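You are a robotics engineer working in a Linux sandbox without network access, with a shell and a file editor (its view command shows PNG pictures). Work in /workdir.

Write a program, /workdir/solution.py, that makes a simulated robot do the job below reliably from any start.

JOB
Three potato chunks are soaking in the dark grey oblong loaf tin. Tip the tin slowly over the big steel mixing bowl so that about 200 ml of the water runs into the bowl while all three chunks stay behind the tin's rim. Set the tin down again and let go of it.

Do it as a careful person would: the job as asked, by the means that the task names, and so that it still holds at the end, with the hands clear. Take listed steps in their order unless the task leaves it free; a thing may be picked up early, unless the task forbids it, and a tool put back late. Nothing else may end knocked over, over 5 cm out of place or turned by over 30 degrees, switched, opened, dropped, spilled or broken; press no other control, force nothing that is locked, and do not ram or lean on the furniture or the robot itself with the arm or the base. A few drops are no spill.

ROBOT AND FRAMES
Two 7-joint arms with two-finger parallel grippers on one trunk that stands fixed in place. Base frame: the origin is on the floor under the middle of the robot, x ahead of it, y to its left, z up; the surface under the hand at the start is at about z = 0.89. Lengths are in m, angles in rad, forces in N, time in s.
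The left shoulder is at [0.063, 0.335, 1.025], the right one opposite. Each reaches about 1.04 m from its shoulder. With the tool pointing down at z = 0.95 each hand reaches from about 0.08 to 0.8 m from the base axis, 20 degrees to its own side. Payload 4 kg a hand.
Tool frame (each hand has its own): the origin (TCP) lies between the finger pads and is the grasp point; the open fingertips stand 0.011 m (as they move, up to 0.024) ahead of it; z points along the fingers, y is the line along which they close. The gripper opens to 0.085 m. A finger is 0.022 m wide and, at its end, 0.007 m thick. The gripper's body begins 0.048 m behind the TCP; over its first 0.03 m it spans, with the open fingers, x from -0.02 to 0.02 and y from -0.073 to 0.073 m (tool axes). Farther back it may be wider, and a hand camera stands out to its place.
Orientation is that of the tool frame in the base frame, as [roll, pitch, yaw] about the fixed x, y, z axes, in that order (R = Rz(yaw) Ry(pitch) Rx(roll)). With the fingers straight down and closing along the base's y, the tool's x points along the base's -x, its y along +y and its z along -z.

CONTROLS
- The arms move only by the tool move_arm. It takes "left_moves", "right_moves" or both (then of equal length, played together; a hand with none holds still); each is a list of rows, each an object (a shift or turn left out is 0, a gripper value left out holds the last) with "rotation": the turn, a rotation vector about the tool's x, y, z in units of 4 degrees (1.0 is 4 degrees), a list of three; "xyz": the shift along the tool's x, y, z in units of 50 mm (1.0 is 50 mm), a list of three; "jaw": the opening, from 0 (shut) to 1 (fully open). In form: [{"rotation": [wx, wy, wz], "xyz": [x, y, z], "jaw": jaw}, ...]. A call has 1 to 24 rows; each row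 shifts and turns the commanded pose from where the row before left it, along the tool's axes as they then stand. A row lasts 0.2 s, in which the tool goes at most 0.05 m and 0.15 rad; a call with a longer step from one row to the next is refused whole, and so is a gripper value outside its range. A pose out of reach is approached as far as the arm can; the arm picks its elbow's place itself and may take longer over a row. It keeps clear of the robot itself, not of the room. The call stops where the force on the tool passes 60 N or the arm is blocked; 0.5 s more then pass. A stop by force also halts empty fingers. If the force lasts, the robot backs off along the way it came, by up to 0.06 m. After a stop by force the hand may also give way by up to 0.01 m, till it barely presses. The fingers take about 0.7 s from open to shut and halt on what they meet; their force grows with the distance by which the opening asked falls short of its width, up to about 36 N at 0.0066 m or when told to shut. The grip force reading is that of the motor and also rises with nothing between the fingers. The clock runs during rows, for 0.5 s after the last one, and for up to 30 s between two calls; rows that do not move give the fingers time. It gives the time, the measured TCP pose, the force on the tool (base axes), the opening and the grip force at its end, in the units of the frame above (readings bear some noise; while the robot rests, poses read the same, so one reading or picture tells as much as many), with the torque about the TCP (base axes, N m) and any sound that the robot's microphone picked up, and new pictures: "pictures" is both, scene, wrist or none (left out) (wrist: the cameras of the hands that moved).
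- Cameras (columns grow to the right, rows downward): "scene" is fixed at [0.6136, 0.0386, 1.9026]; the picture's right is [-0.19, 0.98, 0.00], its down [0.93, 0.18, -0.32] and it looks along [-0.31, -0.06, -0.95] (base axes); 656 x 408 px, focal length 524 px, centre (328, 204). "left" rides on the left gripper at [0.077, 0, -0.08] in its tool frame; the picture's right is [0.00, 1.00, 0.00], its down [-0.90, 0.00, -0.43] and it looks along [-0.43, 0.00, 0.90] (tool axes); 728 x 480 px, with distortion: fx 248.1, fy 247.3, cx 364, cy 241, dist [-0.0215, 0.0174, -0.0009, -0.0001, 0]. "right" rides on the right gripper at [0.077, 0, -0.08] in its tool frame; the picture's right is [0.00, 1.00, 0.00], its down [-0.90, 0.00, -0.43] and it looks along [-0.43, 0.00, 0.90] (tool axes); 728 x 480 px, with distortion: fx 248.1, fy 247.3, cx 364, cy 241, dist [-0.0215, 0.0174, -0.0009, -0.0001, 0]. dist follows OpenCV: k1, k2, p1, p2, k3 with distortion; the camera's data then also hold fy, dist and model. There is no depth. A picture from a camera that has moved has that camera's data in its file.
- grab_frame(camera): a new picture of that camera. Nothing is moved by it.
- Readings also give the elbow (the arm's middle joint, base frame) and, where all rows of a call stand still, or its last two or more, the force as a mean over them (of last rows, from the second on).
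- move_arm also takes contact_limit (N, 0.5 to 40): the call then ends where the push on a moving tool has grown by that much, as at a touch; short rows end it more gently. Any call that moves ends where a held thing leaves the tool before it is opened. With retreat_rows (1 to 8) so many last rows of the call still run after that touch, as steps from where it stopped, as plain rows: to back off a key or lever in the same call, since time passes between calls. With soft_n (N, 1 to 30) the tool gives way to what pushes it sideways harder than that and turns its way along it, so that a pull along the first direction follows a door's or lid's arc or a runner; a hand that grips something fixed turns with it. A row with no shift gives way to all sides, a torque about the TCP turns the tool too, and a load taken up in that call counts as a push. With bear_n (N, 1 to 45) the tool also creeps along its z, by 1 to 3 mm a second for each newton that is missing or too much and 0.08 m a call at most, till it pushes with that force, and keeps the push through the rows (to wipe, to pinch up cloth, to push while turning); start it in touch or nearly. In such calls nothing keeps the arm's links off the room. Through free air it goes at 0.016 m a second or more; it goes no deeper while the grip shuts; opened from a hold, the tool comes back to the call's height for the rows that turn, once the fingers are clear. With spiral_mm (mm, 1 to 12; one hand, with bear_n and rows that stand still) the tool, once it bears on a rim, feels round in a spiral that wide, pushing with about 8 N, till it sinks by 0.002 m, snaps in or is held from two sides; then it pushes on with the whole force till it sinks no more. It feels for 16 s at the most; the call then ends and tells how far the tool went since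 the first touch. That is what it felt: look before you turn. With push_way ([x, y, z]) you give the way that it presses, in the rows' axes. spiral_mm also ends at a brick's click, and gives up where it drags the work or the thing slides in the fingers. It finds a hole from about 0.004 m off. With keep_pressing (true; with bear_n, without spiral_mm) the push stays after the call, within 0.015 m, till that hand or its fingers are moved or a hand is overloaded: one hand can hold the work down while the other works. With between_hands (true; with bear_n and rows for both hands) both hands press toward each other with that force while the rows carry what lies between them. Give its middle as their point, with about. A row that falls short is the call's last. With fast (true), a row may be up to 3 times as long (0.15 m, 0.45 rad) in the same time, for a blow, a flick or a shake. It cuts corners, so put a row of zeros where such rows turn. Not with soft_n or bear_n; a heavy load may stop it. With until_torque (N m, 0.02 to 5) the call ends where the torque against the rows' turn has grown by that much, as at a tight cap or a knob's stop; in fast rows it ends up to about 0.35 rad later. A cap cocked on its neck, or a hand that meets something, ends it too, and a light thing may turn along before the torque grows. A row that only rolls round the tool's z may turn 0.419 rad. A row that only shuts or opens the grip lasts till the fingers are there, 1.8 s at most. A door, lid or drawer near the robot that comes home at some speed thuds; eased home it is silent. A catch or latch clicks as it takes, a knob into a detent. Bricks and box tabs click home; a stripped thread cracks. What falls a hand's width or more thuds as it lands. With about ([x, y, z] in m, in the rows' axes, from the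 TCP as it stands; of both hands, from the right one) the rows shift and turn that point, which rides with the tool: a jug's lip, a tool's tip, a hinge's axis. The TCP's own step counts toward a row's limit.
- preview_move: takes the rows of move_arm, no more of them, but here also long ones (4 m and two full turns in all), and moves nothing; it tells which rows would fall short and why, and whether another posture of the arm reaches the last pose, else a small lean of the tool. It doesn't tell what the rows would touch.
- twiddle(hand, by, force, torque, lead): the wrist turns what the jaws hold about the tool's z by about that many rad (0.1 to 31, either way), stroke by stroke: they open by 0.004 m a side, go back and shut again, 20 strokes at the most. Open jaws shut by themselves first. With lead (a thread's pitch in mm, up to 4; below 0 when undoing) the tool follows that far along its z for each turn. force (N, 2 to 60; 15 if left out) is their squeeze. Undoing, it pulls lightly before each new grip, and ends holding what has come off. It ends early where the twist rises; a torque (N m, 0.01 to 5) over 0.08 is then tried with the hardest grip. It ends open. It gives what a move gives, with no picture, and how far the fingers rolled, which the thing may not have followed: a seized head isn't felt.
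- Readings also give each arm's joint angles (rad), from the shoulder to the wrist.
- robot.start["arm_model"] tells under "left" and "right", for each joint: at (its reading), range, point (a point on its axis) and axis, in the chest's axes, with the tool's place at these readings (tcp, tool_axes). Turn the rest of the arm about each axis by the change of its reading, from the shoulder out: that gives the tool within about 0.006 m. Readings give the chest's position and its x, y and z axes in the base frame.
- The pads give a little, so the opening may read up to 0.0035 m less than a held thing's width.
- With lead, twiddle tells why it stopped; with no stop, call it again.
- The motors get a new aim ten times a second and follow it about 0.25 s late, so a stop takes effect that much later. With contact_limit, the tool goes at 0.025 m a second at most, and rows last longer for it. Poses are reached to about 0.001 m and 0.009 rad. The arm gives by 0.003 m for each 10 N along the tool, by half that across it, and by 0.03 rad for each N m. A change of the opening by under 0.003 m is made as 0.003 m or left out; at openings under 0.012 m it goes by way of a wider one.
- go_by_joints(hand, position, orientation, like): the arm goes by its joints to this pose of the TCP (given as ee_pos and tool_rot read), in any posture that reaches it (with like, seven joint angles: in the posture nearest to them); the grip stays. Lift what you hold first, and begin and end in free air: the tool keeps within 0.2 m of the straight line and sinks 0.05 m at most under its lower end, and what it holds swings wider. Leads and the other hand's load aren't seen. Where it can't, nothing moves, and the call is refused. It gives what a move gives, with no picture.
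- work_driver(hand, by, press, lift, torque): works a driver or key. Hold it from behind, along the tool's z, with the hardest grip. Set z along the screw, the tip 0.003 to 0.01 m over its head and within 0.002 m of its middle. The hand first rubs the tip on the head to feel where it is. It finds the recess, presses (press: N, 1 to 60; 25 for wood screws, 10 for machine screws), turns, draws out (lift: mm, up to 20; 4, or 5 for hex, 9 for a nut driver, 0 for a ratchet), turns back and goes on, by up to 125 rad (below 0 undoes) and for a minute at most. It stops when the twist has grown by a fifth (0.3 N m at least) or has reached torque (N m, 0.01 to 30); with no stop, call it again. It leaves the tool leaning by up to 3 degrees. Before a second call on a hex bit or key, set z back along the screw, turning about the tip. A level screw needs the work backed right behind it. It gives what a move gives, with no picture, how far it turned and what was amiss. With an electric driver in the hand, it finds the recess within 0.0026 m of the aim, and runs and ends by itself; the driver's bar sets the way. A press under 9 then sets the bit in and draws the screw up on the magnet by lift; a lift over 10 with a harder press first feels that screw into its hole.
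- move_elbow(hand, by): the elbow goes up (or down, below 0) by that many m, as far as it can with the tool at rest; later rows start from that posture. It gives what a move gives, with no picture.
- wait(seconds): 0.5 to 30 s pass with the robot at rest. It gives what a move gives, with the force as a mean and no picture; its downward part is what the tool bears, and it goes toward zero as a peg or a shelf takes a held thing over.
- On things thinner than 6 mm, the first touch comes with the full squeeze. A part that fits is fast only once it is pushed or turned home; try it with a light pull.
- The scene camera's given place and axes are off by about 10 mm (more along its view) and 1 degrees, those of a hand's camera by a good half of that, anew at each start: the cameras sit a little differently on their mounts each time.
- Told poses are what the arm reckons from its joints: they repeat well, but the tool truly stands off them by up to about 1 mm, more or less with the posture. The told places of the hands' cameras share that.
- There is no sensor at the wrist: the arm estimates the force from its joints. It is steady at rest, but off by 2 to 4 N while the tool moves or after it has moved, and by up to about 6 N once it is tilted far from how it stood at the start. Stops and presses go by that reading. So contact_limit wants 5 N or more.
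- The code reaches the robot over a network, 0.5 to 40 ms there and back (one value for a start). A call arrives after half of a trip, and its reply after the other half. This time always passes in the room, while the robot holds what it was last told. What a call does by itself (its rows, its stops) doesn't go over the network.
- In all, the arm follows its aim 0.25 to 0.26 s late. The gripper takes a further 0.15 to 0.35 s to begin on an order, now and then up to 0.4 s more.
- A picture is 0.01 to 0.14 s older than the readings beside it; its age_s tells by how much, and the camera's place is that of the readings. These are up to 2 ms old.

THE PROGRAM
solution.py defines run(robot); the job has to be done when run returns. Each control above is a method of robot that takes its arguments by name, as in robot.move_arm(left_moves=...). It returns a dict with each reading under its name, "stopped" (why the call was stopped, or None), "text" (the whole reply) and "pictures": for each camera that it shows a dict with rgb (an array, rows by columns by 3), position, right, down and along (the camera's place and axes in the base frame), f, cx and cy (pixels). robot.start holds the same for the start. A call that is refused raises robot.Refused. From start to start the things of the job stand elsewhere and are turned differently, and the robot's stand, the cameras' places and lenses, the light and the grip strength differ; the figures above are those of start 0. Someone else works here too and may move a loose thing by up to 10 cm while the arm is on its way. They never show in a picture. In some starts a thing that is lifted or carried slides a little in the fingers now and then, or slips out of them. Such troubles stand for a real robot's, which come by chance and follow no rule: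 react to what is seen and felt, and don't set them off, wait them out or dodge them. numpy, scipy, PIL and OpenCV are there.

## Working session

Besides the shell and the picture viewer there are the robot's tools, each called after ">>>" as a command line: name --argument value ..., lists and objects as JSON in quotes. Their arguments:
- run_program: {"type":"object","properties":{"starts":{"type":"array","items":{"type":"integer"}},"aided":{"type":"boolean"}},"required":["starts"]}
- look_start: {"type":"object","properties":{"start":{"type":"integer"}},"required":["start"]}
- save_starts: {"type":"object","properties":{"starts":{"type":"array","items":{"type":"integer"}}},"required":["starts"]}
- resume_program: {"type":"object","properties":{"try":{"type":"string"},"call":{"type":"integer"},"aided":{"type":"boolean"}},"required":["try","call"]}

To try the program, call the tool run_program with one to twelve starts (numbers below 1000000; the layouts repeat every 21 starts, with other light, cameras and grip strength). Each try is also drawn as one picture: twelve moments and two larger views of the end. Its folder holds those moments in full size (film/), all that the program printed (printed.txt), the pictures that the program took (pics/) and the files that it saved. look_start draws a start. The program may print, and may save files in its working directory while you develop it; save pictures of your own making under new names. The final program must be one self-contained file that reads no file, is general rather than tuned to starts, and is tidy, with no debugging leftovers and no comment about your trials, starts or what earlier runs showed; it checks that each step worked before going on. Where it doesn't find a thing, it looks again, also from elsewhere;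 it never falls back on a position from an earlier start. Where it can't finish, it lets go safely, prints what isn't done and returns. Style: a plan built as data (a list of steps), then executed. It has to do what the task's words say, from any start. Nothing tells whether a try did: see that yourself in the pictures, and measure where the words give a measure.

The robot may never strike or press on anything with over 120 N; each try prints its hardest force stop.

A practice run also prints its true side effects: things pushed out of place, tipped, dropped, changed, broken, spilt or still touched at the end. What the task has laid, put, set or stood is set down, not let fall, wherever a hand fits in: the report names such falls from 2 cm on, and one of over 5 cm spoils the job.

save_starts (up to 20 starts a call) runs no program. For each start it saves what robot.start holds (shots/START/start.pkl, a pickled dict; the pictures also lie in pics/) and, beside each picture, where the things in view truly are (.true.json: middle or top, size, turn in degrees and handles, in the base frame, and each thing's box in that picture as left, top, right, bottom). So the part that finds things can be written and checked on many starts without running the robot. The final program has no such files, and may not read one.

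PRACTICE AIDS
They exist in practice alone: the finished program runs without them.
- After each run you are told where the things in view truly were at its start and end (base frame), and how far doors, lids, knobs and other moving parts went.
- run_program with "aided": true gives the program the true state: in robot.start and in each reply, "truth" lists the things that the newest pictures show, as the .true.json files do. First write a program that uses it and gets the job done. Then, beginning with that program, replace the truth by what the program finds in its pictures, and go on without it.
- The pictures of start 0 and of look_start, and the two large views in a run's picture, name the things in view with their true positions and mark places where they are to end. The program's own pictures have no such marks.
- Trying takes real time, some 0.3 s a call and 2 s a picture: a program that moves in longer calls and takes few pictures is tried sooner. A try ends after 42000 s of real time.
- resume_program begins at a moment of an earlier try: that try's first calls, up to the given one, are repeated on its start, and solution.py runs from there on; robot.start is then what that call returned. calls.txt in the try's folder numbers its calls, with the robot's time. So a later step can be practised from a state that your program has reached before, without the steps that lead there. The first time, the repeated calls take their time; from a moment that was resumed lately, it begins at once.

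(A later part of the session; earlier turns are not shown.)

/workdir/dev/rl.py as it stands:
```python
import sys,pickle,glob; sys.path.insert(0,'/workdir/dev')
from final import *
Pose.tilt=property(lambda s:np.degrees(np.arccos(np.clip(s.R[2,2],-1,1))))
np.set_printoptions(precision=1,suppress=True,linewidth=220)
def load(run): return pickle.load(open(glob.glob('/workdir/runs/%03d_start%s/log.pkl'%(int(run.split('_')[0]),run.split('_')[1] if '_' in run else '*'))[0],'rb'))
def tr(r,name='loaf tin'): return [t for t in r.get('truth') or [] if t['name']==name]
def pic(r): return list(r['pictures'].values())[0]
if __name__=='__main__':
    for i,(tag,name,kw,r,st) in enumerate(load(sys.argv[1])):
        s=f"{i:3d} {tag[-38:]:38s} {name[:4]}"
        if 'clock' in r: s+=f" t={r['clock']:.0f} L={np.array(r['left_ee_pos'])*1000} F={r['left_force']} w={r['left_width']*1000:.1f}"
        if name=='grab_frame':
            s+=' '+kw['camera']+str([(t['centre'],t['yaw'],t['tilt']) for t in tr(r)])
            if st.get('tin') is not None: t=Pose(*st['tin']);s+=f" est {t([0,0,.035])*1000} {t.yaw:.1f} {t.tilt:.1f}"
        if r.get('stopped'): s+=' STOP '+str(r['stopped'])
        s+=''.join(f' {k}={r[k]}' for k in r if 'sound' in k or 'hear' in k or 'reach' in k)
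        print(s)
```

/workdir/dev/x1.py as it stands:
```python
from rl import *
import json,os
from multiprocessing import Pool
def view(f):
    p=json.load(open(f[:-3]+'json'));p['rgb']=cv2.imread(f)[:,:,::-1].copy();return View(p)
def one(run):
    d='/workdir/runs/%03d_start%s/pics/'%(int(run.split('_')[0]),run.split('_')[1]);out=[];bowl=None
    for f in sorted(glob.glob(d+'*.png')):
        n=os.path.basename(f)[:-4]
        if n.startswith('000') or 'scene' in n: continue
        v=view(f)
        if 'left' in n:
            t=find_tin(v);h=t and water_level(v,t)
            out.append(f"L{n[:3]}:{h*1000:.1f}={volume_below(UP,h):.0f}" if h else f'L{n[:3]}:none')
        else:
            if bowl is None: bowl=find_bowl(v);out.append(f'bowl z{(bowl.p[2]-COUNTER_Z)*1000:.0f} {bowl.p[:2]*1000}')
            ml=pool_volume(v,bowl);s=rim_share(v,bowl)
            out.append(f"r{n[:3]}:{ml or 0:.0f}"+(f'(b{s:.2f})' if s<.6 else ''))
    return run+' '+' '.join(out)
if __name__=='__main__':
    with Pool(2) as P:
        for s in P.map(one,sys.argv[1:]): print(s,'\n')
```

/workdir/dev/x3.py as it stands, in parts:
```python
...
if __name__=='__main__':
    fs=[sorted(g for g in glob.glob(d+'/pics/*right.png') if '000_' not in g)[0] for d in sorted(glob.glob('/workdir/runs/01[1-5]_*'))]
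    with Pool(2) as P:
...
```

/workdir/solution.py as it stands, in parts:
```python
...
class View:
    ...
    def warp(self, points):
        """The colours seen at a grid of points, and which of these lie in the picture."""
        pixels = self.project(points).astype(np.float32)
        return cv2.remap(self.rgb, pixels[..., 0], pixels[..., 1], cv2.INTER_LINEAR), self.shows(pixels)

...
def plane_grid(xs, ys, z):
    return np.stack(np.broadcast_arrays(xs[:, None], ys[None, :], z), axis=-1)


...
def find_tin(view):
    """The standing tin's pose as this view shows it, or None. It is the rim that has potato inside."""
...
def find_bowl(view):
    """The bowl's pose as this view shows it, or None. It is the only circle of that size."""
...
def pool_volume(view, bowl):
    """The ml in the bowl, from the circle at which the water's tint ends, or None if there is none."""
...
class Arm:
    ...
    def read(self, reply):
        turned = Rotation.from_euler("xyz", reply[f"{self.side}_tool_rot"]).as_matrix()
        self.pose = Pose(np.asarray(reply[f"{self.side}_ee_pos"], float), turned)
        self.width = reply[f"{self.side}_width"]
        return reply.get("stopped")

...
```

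View /workdir/dev/m.png

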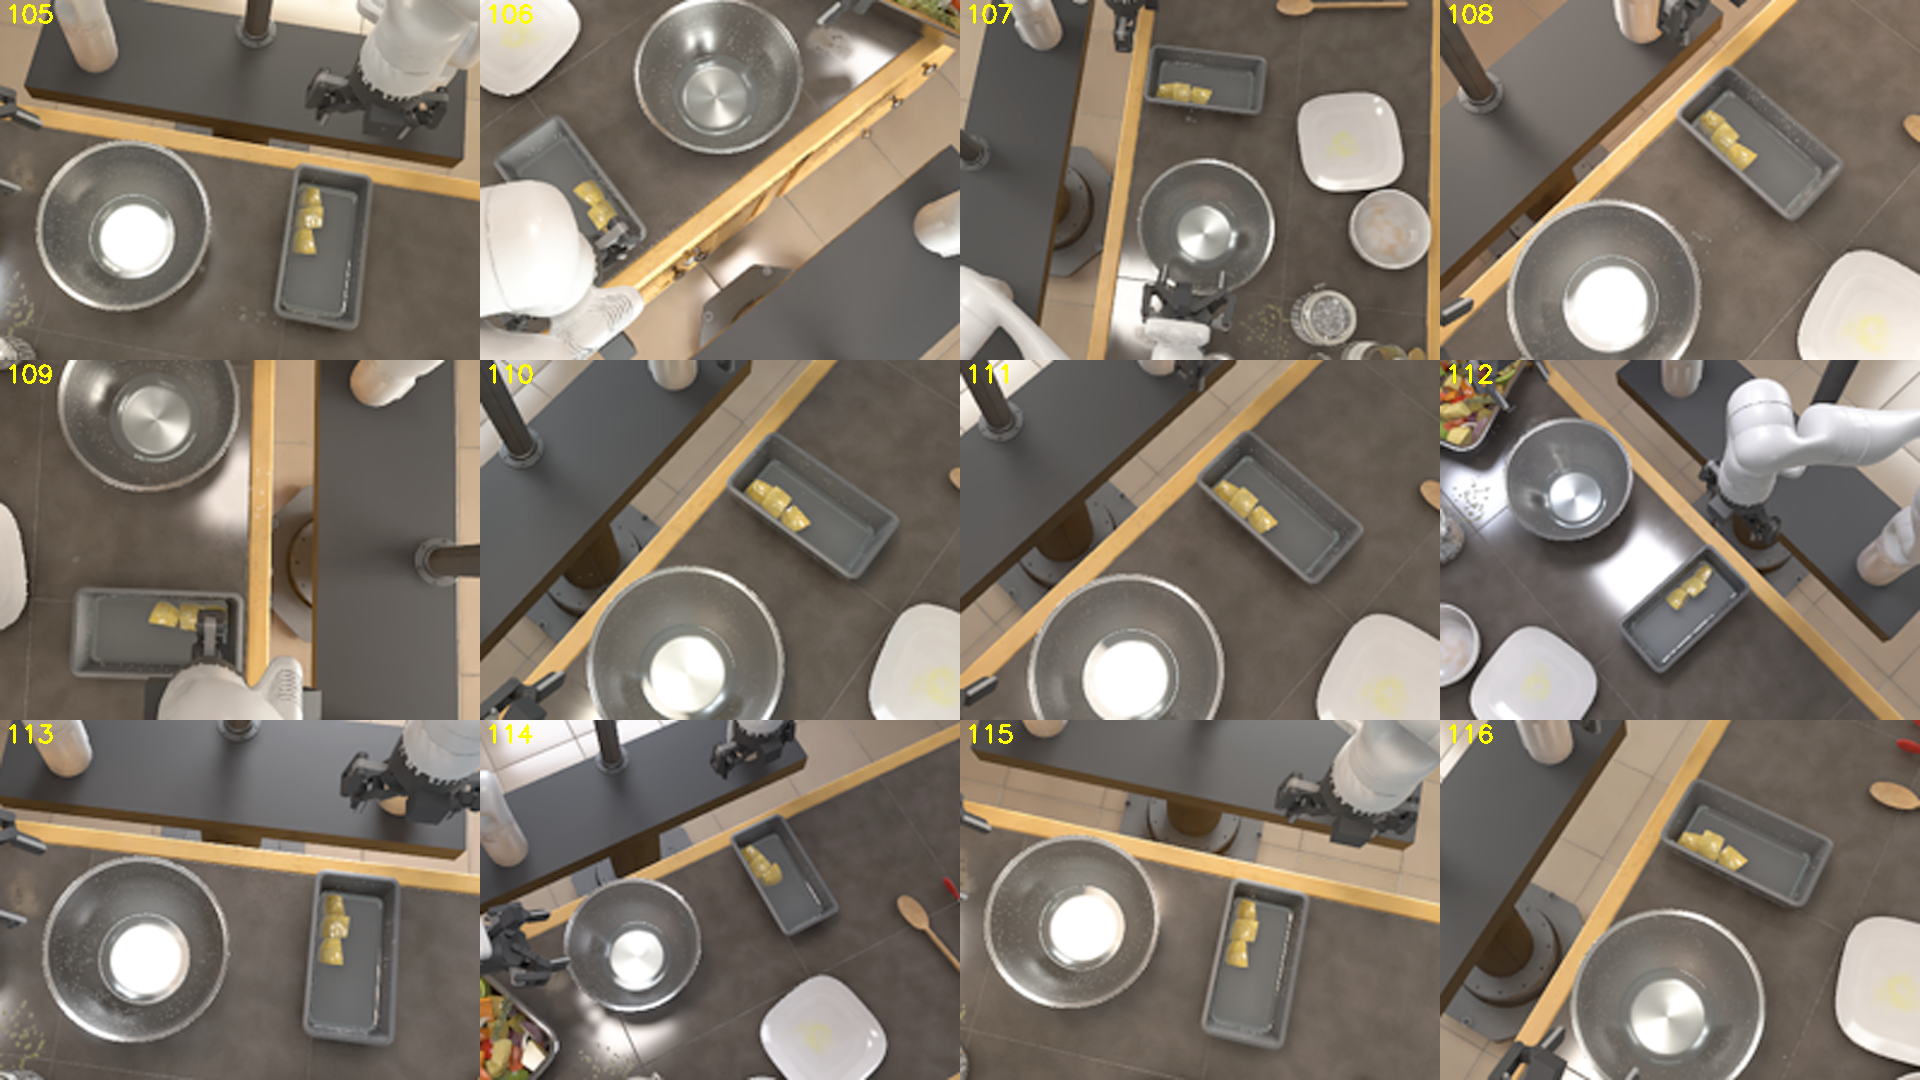

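>>> run_program --starts '[21012,42013,63014,84015,105016,126017,147018,168019,189020,777001]'

```text
start 21012: the program ran to its end; ended at 228 s after 84 calls; force stops 0; side effects: none; picture: runs/017_start21012/film.png
truly, at the start (base frame, m): loaf tin middle [0.43, 0.17, 0.925], turned 180.0 degrees; steel mixing bowl middle [0.452, -0.172, 0.952], turned -97.0 degrees; potato chunk middle [0.366, 0.168, 0.907], turned -179.0 degrees; potato chunk middle [0.431, 0.168, 0.91], turned 179.0 degrees; potato chunk middle [0.496, 0.168, 0.909], turned 180.0 degrees; wire clasp middle [0.68, -0.237, 1.029], turned to 0.0 degrees (shut 0.0, open 150.0); rosemary sprig middle [0.446, -0.453, 0.966], turned 134.0 degrees; red onion slice middle [0.485, -0.416, 0.938], turned -153.0 degrees; salt jar lid middle [0.703, -0.288, 1.03], turned to -0.0 degrees (shut 0.0, open 125.0); red onion slice middle [0.495, -0.428, 0.936], turned 134.0 degrees; red onion slice middle [0.429, -0.439, 0.921], turned 9.0 degrees; potato chunk middle [0.454, -0.434, 0.923], turned 114.0 degrees; green pepper strip middle [0.364, -0.468, 0.939], turned 178.0 degrees; potato chunk middle [0.411, -0.462, 0.931], turned -125.0 degrees; orange pepper strip middle [0.411, -0.478, 0.948], turned 161.0 degrees; potato chunk middle [0.528, -0.427, 0.934], turned -58.0 degrees
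truly, at the end (base frame, m): loaf tin middle [0.43, 0.171, 0.925], turned 180.0 degrees; steel mixing bowl middle [0.452, -0.172, 0.952], turned -97.0 degrees; rosemary sprig middle [0.446, -0.453, 0.966], turned 134.0 degrees; red onion slice middle [0.485, -0.416, 0.938], turned -153.0 degrees; red onion slice middle [0.495, -0.428, 0.936], turned 134.0 degrees; potato chunk middle [0.454, -0.434, 0.923], turned 114.0 degrees; orange pepper strip middle [0.411, -0.478, 0.948], turned 161.0 degrees; potato chunk middle [0.528, -0.427, 0.934], turned -58.0 degrees; potato chunk middle [0.452, -0.47, 0.933], turned -14.0 degrees; potato chunk middle [0.5, -0.476, 0.944], turned -33.0 degrees; wire clasp middle [0.68, -0.237, 1.029], turned to 0.0 degrees (shut 0.0, open 150.0); tomato wedge middle [0.51, -0.42, 0.905], turned -42.0 degrees; tomato wedge middle [0.517, -0.457, 0.928], turned -26.0 degrees; white onion slice middle [0.432, -0.509, 0.947], turned -84.0 degrees; rosemary sprig middle [0.321, -0.496, 0.958], turned 16.0 degrees; salt jar lid middle [0.703, -0.288, 1.03], turned to -0.0 degrees (shut 0.0, open 125.0)
truly, parts that move: wire clasp turns from 0 (shut) to 150 (open) degrees: 0 at the start, 0 to 0 on the way, 0 at the end; salt jar lid turns from 0 (shut) to 125 (open) degrees: -0 at the start, -0 to -0 on the way, -0 at the end
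By the tin's level, 188 ml have been poured.
Done.

start 42013: the program ran to its end; ended at 227 s after 82 calls; force stops 0; side effects: none; picture: runs/017_start42013/film.png
truly, at the start (base frame, m): loaf tin middle [0.53, 0.12, 0.925], turned 180.0 degrees; steel mixing bowl middle [0.538, -0.186, 0.952], turned -92.0 degrees; potato chunk middle [0.466, 0.118, 0.907], turned -179.0 degrees; potato chunk middle [0.531, 0.118, 0.91], turned 179.0 degrees; potato chunk middle [0.596, 0.119, 0.909], turned -180.0 degrees
truly, at the end (base frame, m): loaf tin middle [0.53, 0.121, 0.925], turned 180.0 degrees; steel mixing bowl middle [0.538, -0.186, 0.952], turned -92.0 degrees; wire clasp middle [0.779, -0.287, 1.029], turned to 0.0 degrees (shut 0.0, open 150.0); salt jar lid middle [0.803, -0.338, 1.03], turned to -0.0 degrees (shut 0.0, open 125.0); potato chunk middle [0.445, 0.099, 0.907], turned -177.0 degrees; potato chunk middle [0.481, 0.096, 0.91], turned -175.0 degrees; potato chunk middle [0.518, 0.096, 0.909], turned 159.0 degrees; salt jar middle [0.804, -0.338, 0.954], turned -155.0 degrees; potato chunk middle [0.376, -0.568, 0.929], turned 132.0 degrees; roasting pan middle [0.521, -0.646, 0.927], turned -156.0 degrees; white wine bottle middle [0.897, -0.41, 1.042], turned -128.0 degrees
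truly, parts that move: wire clasp turns from 0 (shut) to 150 (open) degrees: 0 at the start, 0 to 0 on the way, 0 at the end; salt jar lid turns from 0 (shut) to 125 (open) degrees: -0 at the start, -0 to -0 on the way, -0 at the end; cutlery drawer slides from 0 (shut) to 400 (open) mm: 0 at the start, 0 to 0 on the way, 0 at the end
By the tin's level, 193 ml have been poured.
Done.

start 63014: the program ran to its end; ended at 214 s after 77 calls; force stops 0; side effects: none; picture: runs/017_start63014/film.png
truly, at the start (base frame, m): loaf tin middle [0.48, 0.22, 0.925], turned 180.0 degrees; steel mixing bowl middle [0.496, -0.076, 0.952], turned 89.0 degrees; potato chunk middle [0.416, 0.218, 0.907], turned -179.0 degrees; potato chunk middle [0.481, 0.218, 0.91], turned 179.0 degrees; potato chunk middle [0.546, 0.219, 0.909], turned 180.0 degrees; rosemary sprig middle [0.497, -0.403, 0.966], turned 134.0 degrees; wire clasp middle [0.73, -0.187, 1.029], turned to 0.0 degrees (shut 0.0, open 150.0); red onion slice middle [0.535, -0.366, 0.938], turned -153.0 degrees; green pepper strip middle [0.414, -0.418, 0.939], turned 178.0 degrees; rosemary sprig middle [0.371, -0.446, 0.958], turned 16.0 degrees; potato chunk middle [0.504, -0.384, 0.923], turned 114.0 degrees; potato chunk middle [0.461, -0.412, 0.931], turned -125.0 degrees; red onion slice middle [0.545, -0.378, 0.936], turned 134.0 degrees; orange pepper strip middle [0.461, -0.428, 0.948], turned 161.0 degrees; potato chunk middle [0.404, -0.437, 0.939], turned 109.0 degrees; red pepper strip middle [0.431, -0.446, 0.945], turned -143.0 degrees
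truly, at the end (base frame, m): loaf tin middle [0.48, 0.221, 0.925], turned 179.0 degrees; steel mixing bowl middle [0.496, -0.076, 0.952], turned 89.0 degrees; wire clasp middle [0.73, -0.187, 1.029], turned to 0.0 degrees (shut 0.0, open 150.0); rosemary sprig middle [0.497, -0.403, 0.966], turned 134.0 degrees; red onion slice middle [0.535, -0.366, 0.938], turned -153.0 degrees; potato chunk middle [0.504, -0.384, 0.923], turned 114.0 degrees; potato chunk middle [0.578, -0.377, 0.934], turned -58.0 degrees; salt jar lid middle [0.754, -0.238, 1.03], turned to -0.0 degrees (shut 0.0, open 125.0); potato chunk middle [0.461, -0.412, 0.931], turned -125.0 degrees; potato chunk middle [0.395, 0.194, 0.907], turned -177.0 degrees; potato chunk middle [0.502, -0.42, 0.933], turned -14.0 degrees; potato chunk middle [0.431, 0.196, 0.91], turned -176.0 degrees; potato chunk middle [0.55, -0.426, 0.944], turned -33.0 degrees; tomato wedge middle [0.567, -0.407, 0.928], turned -26.0 degrees; potato chunk middle [0.469, 0.195, 0.909], turned 167.0 degrees; potato chunk middle [0.404, -0.437, 0.939], turned 109.0 degrees
truly, parts that move: wire clasp turns from 0 (shut) to 150 (open) degrees: 0 at the start, 0 to 0 on the way, 0 at the end; salt jar lid turns from 0 (shut) to 125 (open) degrees: -0 at the start, -0 to -0 on the way, -0 at the end
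The tin has swung by 3 degrees in the fingers.
The tin has swung by 2 degrees in the fingers.
By the tin's level, 218 ml have been poured.
Done.

start 84015: the program ran to its end; ended at 208 s after 76 calls; force stops 0; side effects: none; picture: runs/017_start84015/film.png
truly, at the start (base frame, m): loaf tin middle [0.48, 0.17, 0.925], turned 180.0 degrees; steel mixing bowl middle [0.482, -0.132, 0.952], turned 5.0 degrees; potato chunk middle [0.417, 0.168, 0.907], turned -180.0 degrees; potato chunk middle [0.481, 0.168, 0.91], turned 179.0 degrees; potato chunk middle [0.546, 0.169, 0.909], turned 180.0 degrees; rosemary sprig middle [0.496, -0.453, 0.966], turned 134.0 degrees; red onion slice middle [0.535, -0.416, 0.938], turned -153.0 degrees; wire clasp middle [0.73, -0.237, 1.029], turned to 0.0 degrees (shut 0.0, open 150.0); green pepper strip middle [0.414, -0.468, 0.939], turned 178.0 degrees; rosemary sprig middle [0.371, -0.496, 0.958], turned 16.0 degrees; potato chunk middle [0.461, -0.462, 0.931], turned -125.0 degrees; potato chunk middle [0.504, -0.434, 0.923], turned 114.0 degrees; orange pepper strip middle [0.461, -0.478, 0.948], turned 161.0 degrees
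truly, at the end (base frame, m): loaf tin middle [0.476, 0.171, 0.925], turned 179.0 degrees; steel mixing bowl middle [0.482, -0.132, 0.952], turned 5.0 degrees; rosemary sprig middle [0.496, -0.453, 0.966], turned 134.0 degrees; red onion slice middle [0.535, -0.416, 0.938], turned -153.0 degrees; red onion slice middle [0.545, -0.428, 0.936], turned 134.0 degrees; wire clasp middle [0.73, -0.237, 1.029], turned to 0.0 degrees (shut 0.0, open 150.0); potato chunk middle [0.504, -0.434, 0.923], turned 114.0 degrees; orange pepper strip middle [0.461, -0.478, 0.948], turned 161.0 degrees; potato chunk middle [0.461, -0.462, 0.931], turned -125.0 degrees; potato chunk middle [0.578, -0.427, 0.934], turned -58.0 degrees; green pepper strip middle [0.414, -0.468, 0.939], turned 178.0 degrees; potato chunk middle [0.391, 0.144, 0.907], turned -177.0 degrees; potato chunk middle [0.502, -0.47, 0.933], turned -14.0 degrees; potato chunk middle [0.427, 0.148, 0.91], turned -176.0 degrees; potato chunk middle [0.55, -0.476, 0.944], turned -33.0 degrees; salt jar lid middle [0.753, -0.288, 1.03], turned to -0.0 degrees (shut 0.0, open 125.0)
truly, parts that move: wire clasp turns from 0 (shut) to 150 (open) degrees: 0 at the start, 0 to 0 on the way, 0 at the end; salt jar lid turns from 0 (shut) to 125 (open) degrees: -0 at the start, -0 to -0 on the way, -0 at the end
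The tin has swung by 7 degrees in the fingers.
By the tin's level, 206 ml have been poured.
Done.

start 105016: the program ran to its end; ended at 195 s after 72 calls; force stops 0; side effects: none; picture: runs/017_start105016/film.png
truly, at the start (base frame, m): loaf tin middle [0.53, 0.17, 0.925], turned 180.0 degrees; steel mixing bowl middle [0.561, -0.124, 0.952], turned -5.0 degrees; potato chunk middle [0.531, 0.168, 0.91], turned 180.0 degrees; potato chunk middle [0.596, 0.168, 0.909], turned 180.0 degrees
truly, at the end (base frame, m): loaf tin middle [0.53, 0.17, 0.925], turned 180.0 degrees; steel mixing bowl middle [0.561, -0.124, 0.952], turned -5.0 degrees; wire clasp middle [0.78, -0.237, 1.029], turned to 0.0 degrees (shut 0.0, open 150.0); red onion slice middle [0.585, -0.416, 0.938], turned -153.0 degrees; red onion slice middle [0.595, -0.428, 0.936], turned 134.0 degrees; salt jar lid middle [0.803, -0.288, 1.03], turned to -0.0 degrees (shut 0.0, open 125.0); potato chunk middle [0.554, -0.434, 0.923], turned 114.0 degrees; potato chunk middle [0.628, -0.427, 0.934], turned -58.0 degrees; tomato wedge middle [0.61, -0.42, 0.905], turned -42.0 degrees; potato chunk middle [0.44, 0.164, 0.909], turned -173.0 degrees; potato chunk middle [0.482, 0.144, 0.91], turned -168.0 degrees; lamb piece middle [0.601, -0.46, 0.908], turned 170.0 degrees; potato chunk middle [0.523, 0.14, 0.909], turned -163.0 degrees; salt jar middle [0.804, -0.288, 0.954], turned -155.0 degrees; shaker cap middle [0.815, -0.375, 0.979], turned 180.0 degrees; wine bottle cap middle [0.897, -0.36, 1.189], turned -128.0 degrees
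truly, parts that move: wire clasp turns from 0 (shut) to 150 (open) degrees: 0 at the start, 0 to 0 on the way, 0 at the end; salt jar lid turns from 0 (shut) to 125 (open) degrees: -0 at the start, -0 to -0 on the way, -0 at the end
By the tin's level, 188 ml have been poured.
Done.

start 126017: the program ran to its end; ended at 223 s after 81 calls; force stops 0; side effects: none; picture: runs/017_start126017/film.png
truly, at the start (base frame, m): loaf tin middle [0.48, 0.12, 0.925], turned 180.0 degrees; steel mixing bowl middle [0.493, -0.179, 0.952], turned -106.0 degrees; potato chunk middle [0.481, 0.119, 0.91], turned -180.0 degrees; potato chunk middle [0.546, 0.118, 0.909], turned 180.0 degrees; rosemary sprig middle [0.496, -0.503, 0.966], turned 134.0 degrees
truly, at the end (base frame, m): loaf tin middle [0.478, 0.122, 0.925], turned -180.0 degrees; steel mixing bowl middle [0.493, -0.179, 0.952], turned -106.0 degrees; rosemary sprig middle [0.496, -0.503, 0.966], turned 134.0 degrees; red onion slice middle [0.535, -0.466, 0.938], turned -153.0 degrees; wire clasp middle [0.729, -0.287, 1.029], turned to 0.0 degrees (shut 0.0, open 150.0); red onion slice middle [0.545, -0.478, 0.936], turned 134.0 degrees; potato chunk middle [0.504, -0.484, 0.923], turned 114.0 degrees; potato chunk middle [0.578, -0.477, 0.934], turned -58.0 degrees; salt jar lid middle [0.753, -0.338, 1.03], turned to -0.0 degrees (shut 0.0, open 125.0); potato chunk middle [0.398, 0.093, 0.907], turned -172.0 degrees; orange pepper strip middle [0.461, -0.528, 0.948], turned 161.0 degrees; potato chunk middle [0.461, -0.512, 0.931], turned -125.0 degrees; potato chunk middle [0.434, 0.095, 0.91], turned -170.0 degrees; green pepper strip middle [0.414, -0.518, 0.939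], turned 178.0 degrees; potato chunk middle [0.55, -0.526, 0.944], turned -33.0 degrees; tomato wedge middle [0.567, -0.507, 0.928], turned -26.0 degrees
truly, parts that move: wire clasp turns from 0 (shut) to 150 (open) degrees: 0 at the start, 0 to 0 on the way, 0 at the end; salt jar lid turns from 0 (shut) to 125 (open) degrees: -0 at the start, -0 to -0 on the way, -0 at the end
The tin has swung by 4 degrees in the fingers.
The tin has swung by 3 degrees in the fingers.
By the tin's level, 191 ml have been poured.
Done.

start 147018: the program ran to its end; ended at 224 s after 81 calls; force stops 0; side effects: none; picture: runs/017_start147018/film.png
truly, at the start (base frame, m): loaf tin middle [0.48, 0.17, 0.925], turned 180.0 degrees; steel mixing bowl middle [0.481, -0.147, 0.952], turned -20.0 degrees; potato chunk middle [0.416, 0.168, 0.907], turned -178.0 degrees; potato chunk middle [0.481, 0.168, 0.91], turned 179.0 degrees; potato chunk middle [0.546, 0.168, 0.909], turned -180.0 degrees; rosemary sprig middle [0.496, -0.453, 0.966], turned 134.0 degrees; red onion slice middle [0.535, -0.416, 0.938], turned -153.0 degrees; wire clasp middle [0.73, -0.237, 1.029], turned to 0.0 degrees (shut 0.0, open 150.0); green pepper strip middle [0.414, -0.468, 0.939], turned 178.0 degrees; red onion slice middle [0.479, -0.439, 0.921], turned 9.0 degrees; rosemary sprig middle [0.371, -0.496, 0.958], turned 16.0 degrees; potato chunk middle [0.504, -0.434, 0.923], turned 114.0 degrees; potato chunk middle [0.461, -0.462, 0.931], turned -125.0 degrees
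truly, at the end (base frame, m): loaf tin middle [0.481, 0.171, 0.925], turned 180.0 degrees; steel mixing bowl middle [0.481, -0.147, 0.952], turned -20.0 degrees; rosemary sprig middle [0.496, -0.453, 0.966], turned 134.0 degrees; red onion slice middle [0.535, -0.416, 0.938], turned -153.0 degrees; red onion slice middle [0.545, -0.428, 0.936], turned 134.0 degrees; potato chunk middle [0.504, -0.434, 0.923], turned 114.0 degrees; red onion slice middle [0.479, -0.439, 0.921], turned 9.0 degrees; orange pepper strip middle [0.461, -0.478, 0.948], turned 161.0 degrees; potato chunk middle [0.461, -0.462, 0.931], turned -125.0 degrees; green pepper strip middle [0.414, -0.468, 0.939], turned 178.0 degrees; potato chunk middle [0.578, -0.427, 0.934], turned -58.0 degrees; wire clasp middle [0.73, -0.237, 1.029], turned to 0.0 degrees (shut 0.0, open 150.0); potato chunk middle [0.502, -0.47, 0.933], turned -14.0 degrees; potato chunk middle [0.397, 0.15, 0.907], turned -176.0 degrees; red pepper strip middle [0.431, -0.496, 0.945], turned -143.0 degrees; tomato wedge middle [0.56, -0.42, 0.905], turned -42.0 degrees
truly, parts that move: wire clasp turns from 0 (shut) to 150 (open) degrees: 0 at the start, 0 to 0 on the way, 0 at the end
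By the tin's level, 198 ml have been poured.
Done.

start 168019: the program ran to its end; ended at 199 s after 74 calls; force stops 0; side effects: none; picture: runs/017_start168019/film.png
truly, at the start (base frame, m): loaf tin middle [0.48, 0.12, 0.925], turned 180.0 degrees; steel mixing bowl middle [0.494, -0.167, 0.952], turned -177.0 degrees; potato chunk middle [0.481, 0.118, 0.91], turned 180.0 degrees; potato chunk middle [0.546, 0.118, 0.909], turned 180.0 degrees
truly, at the end (base frame, m): loaf tin middle [0.481, 0.12, 0.925], turned 180.0 degrees; steel mixing bowl middle [0.494, -0.167, 0.952], turned -177.0 degrees; wire clasp middle [0.729, -0.287, 1.029], turned to 0.0 degrees (shut 0.0, open 150.0); red onion slice middle [0.535, -0.466, 0.938], turned -153.0 degrees; red onion slice middle [0.545, -0.478, 0.936], turned 134.0 degrees; potato chunk middle [0.578, -0.477, 0.934], turned -58.0 degrees; salt jar lid middle [0.753, -0.338, 1.03], turned to -0.0 degrees (shut 0.0, open 125.0); potato chunk middle [0.397, 0.102, 0.907], turned -177.0 degrees; potato chunk middle [0.433, 0.097, 0.91], turned -179.0 degrees; potato chunk middle [0.55, -0.526, 0.944], turned -33.0 degrees; tomato wedge middle [0.567, -0.507, 0.928], turned -26.0 degrees; potato chunk middle [0.471, 0.091, 0.909], turned -173.0 degrees; red pepper strip middle [0.525, -0.543, 0.932], turned -49.0 degrees; lamb piece middle [0.551, -0.51, 0.908], turned 170.0 degrees; green pepper strip middle [0.597, -0.527, 0.928], turned 76.0 degrees; potato chunk middle [0.573, -0.551, 0.933], turned 88.0 degrees
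truly, parts that move: wire clasp turns from 0 (shut) to 150 (open) degrees: 0 at the start, 0 to 0 on the way, 0 at the end; salt jar lid turns from 0 (shut) to 125 (open) degrees: -0 at the start, -0 to -0 on the way, -0 at the end
By the tin's level, 192 ml have been poured.
Done.

start 189020: the program ran to its end; ended at 258 s after 93 calls; force stops 0; side effects: none; picture: runs/017_start189020/film.png
truly, at the start (base frame, m): loaf tin middle [0.48, 0.12, 0.925], turned 180.0 degrees; steel mixing bowl middle [0.501, -0.213, 0.952], turned -89.0 degrees; potato chunk middle [0.416, 0.118, 0.907], turned -179.0 degrees; potato chunk middle [0.481, 0.118, 0.91], turned 179.0 degrees; potato chunk middle [0.546, 0.118, 0.909], turned -180.0 degrees
truly, at the end (base frame, m): loaf tin middle [0.477, 0.121, 0.925], turned -180.0 degrees; steel mixing bowl middle [0.501, -0.213, 0.952], turned -89.0 degrees; rosemary sprig middle [0.496, -0.503, 0.966], turned 134.0 degrees; red onion slice middle [0.535, -0.466, 0.938], turned -153.0 degrees; red onion slice middle [0.545, -0.478, 0.936], turned 134.0 degrees; potato chunk middle [0.504, -0.484, 0.923], turned 114.0 degrees; orange pepper strip middle [0.461, -0.528, 0.948], turned 161.0 degrees; potato chunk middle [0.578, -0.477, 0.934], turned -58.0 degrees; potato chunk middle [0.461, -0.512, 0.931], turned -125.0 degrees; green pepper strip middle [0.414, -0.518, 0.939], turned 178.0 degrees; potato chunk middle [0.502, -0.52, 0.933], turned -14.0 degrees; wire clasp middle [0.729, -0.287, 1.029], turned to 0.0 degrees (shut 0.0, open 150.0); potato chunk middle [0.55, -0.526, 0.944], turned -33.0 degrees; red pepper strip middle [0.431, -0.546, 0.945], turned -143.0 degrees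; tomato wedge middle [0.567, -0.507, 0.928], turned -26.0 degrees; rosemary sprig middle [0.371, -0.546, 0.958], turned 16.0 degrees
truly, parts that move: wire clasp turns from 0 (shut) to 150 (open) degrees: 0 at the start, 0 to 0 on the way, 0 at the end; salt jar lid turns from 0 (shut) to 125 (open) degrees: -0 at the start, -0 to -0 on the way, -0 at the end
The tin has swung by 3 degrees in the fingers.
The tin has swung by 5 degrees in the fingers.
By the tin's level, 200 ml have been poured.
Done.

start 777001: the program ran to its end; ended at 226 s after 81 calls; force stops 0; side effects: none; picture: runs/017_start777001/film.png
truly, at the start (base frame, m): loaf tin middle [0.48, 0.17, 0.925], turned 180.0 degrees; steel mixing bowl middle [0.482, -0.125, 0.952], turned 87.0 degrees; potato chunk middle [0.416, 0.168, 0.907], turned -179.0 degrees; potato chunk middle [0.481, 0.168, 0.91], turned 179.0 degrees; potato chunk middle [0.546, 0.168, 0.909], turned -180.0 degrees; wire clasp middle [0.73, -0.237, 1.029], turned to 0.0 degrees (shut 0.0, open 150.0); rosemary sprig middle [0.496, -0.453, 0.966], turned 134.0 degrees; red onion slice middle [0.535, -0.416, 0.938], turned -153.0 degrees; green pepper strip middle [0.414, -0.468, 0.939], turned 178.0 degrees
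truly, at the end (base frame, m): loaf tin middle [0.479, 0.172, 0.925], turned -180.0 degrees; steel mixing bowl middle [0.482, -0.125, 0.952], turned 87.0 degrees; rosemary sprig middle [0.496, -0.453, 0.966], turned 134.0 degrees; red onion slice middle [0.535, -0.416, 0.938], turned -153.0 degrees; red onion slice middle [0.545, -0.428, 0.936], turned 134.0 degrees; wire clasp middle [0.73, -0.237, 1.029], turned to 0.0 degrees (shut 0.0, open 150.0); potato chunk middle [0.504, -0.434, 0.923], turned 114.0 degrees; potato chunk middle [0.461, -0.462, 0.931], turned -125.0 degrees; orange pepper strip middle [0.461, -0.478, 0.948], turned 161.0 degrees; potato chunk middle [0.578, -0.427, 0.934], turned -58.0 degrees; potato chunk middle [0.502, -0.47, 0.933], turned -14.0 degrees; tomato wedge middle [0.56, -0.42, 0.905], turned -42.0 degrees; potato chunk middle [0.55, -0.476, 0.944], turned -33.0 degrees; salt jar lid middle [0.753, -0.288, 1.03], turned to -0.0 degrees (shut 0.0, open 125.0); tomato wedge middle [0.567, -0.457, 0.928], turned -26.0 degrees; white onion slice middle [0.482, -0.509, 0.947], turned -84.0 degrees
truly, parts that move: wire clasp turns from 0 (shut) to 150 (open) degrees: 0 at the start, 0 to 0 on the way, 0 at the end; salt jar lid turns from 0 (shut) to 125 (open) degrees: -0 at the start, -0 to -0 on the way, -0 at the end
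The tin has swung by 4 degrees in the fingers.
By the tin's level, 196 ml have been poured.
Done.
```

```bash
cd /workdir/dev
cat > x7.py <<'EOF'
from rl import *
from x1 import view
tiles=[]
for s in (21012,42013,63014,84015,105016,126017,147018,168019,189020,777001):
    d=f'/workdir/runs/017_start{s}/pics/'
    R=[f for f in sorted(glob.glob(d+'*right.png')) if '000_' not in f];L=sorted(glob.glob(d+'*left.png'))
    b=find_bowl(view(R[0]));print(s,'ring',pool_volume(view(R[-1]),b),open(d+'../printed.txt').read().split('level, ')[-1][:6])
    v=view(L[-1]);t=find_tin(v)
    im,_=v.warp(t(plane_grid(np.arange(-.15,.15,.0007),np.arange(-.09,.09,.0007),.04)))
    im=(255*(im[:,:,::-1]/255.)**.75).astype(np.uint8).copy();cv2.putText(im,str(s),(5,20),0,.7,(0,255,255),2);tiles.append(im)
cv2.imwrite('m.png',np.vstack([np.hstack(tiles[:5]),np.hstack(tiles[5:])]))
EOF
python x7.py; cd ..; cmp solution.py runs/017_start777001/solution.py && echo "solution.py = tested"; grep -nE "open\(|pickle|truth|imwrite|start [0-9]|TODO" solution.py; python -m pyflakes solution.py 2>&1 | head
```

```text
21012 ring 189.76145648932547 188 ml
42013 ring 193.8339742228825 193 ml
63014 ring 210.5327857508597 218 ml
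84015 ring 189.76145648932547 206 ml
105016 ring 189.76145648932547 188 ml
126017 ring 193.8339742228825 191 ml
147018 ring 193.8339742228825 198 ml
168019 ring 193.8339742228825 192 ml
189020 ring 202.10109342859286 200 ml
777001 ring 197.94709701694345 196 ml
solution.py = tested
python3.13: No module named pyflakes
```

View /workdir/dev/m.png

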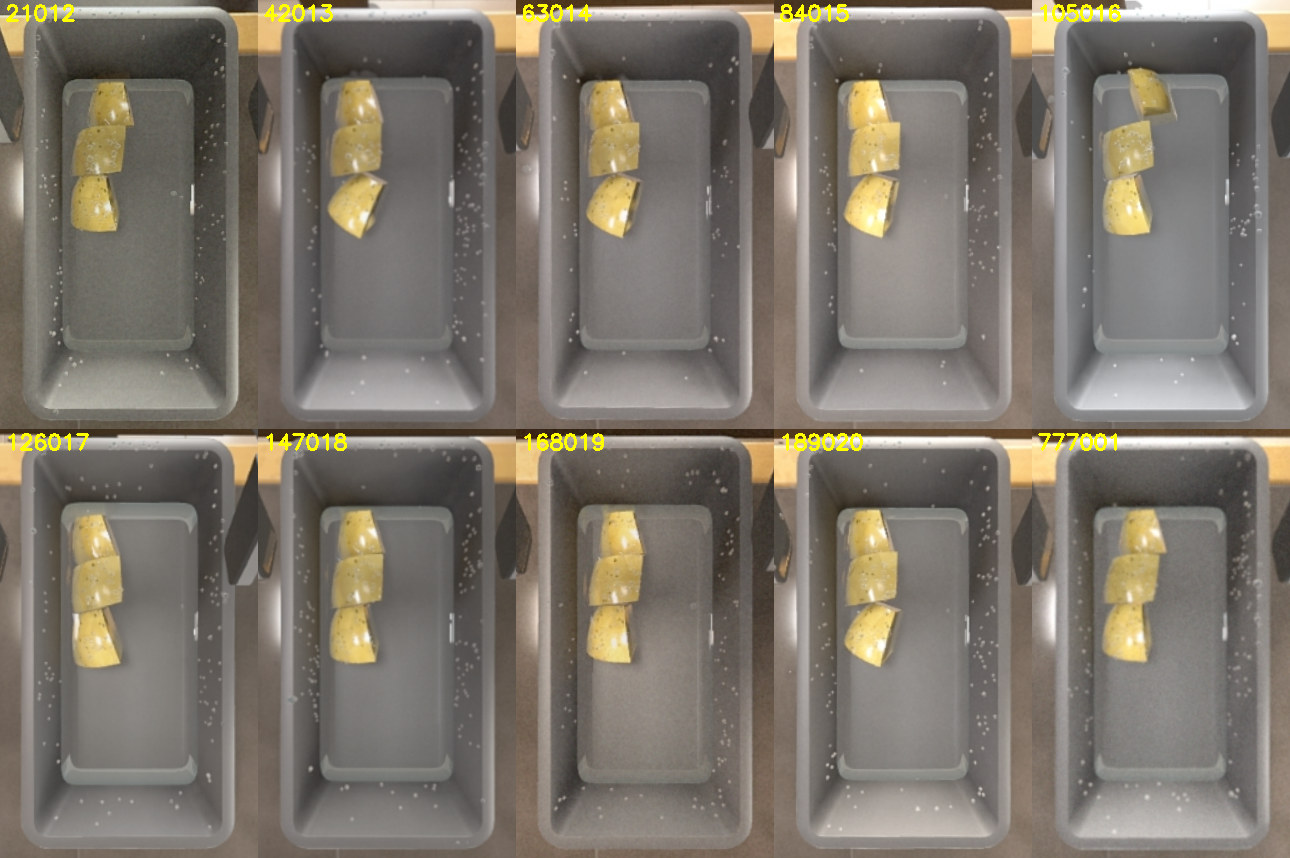

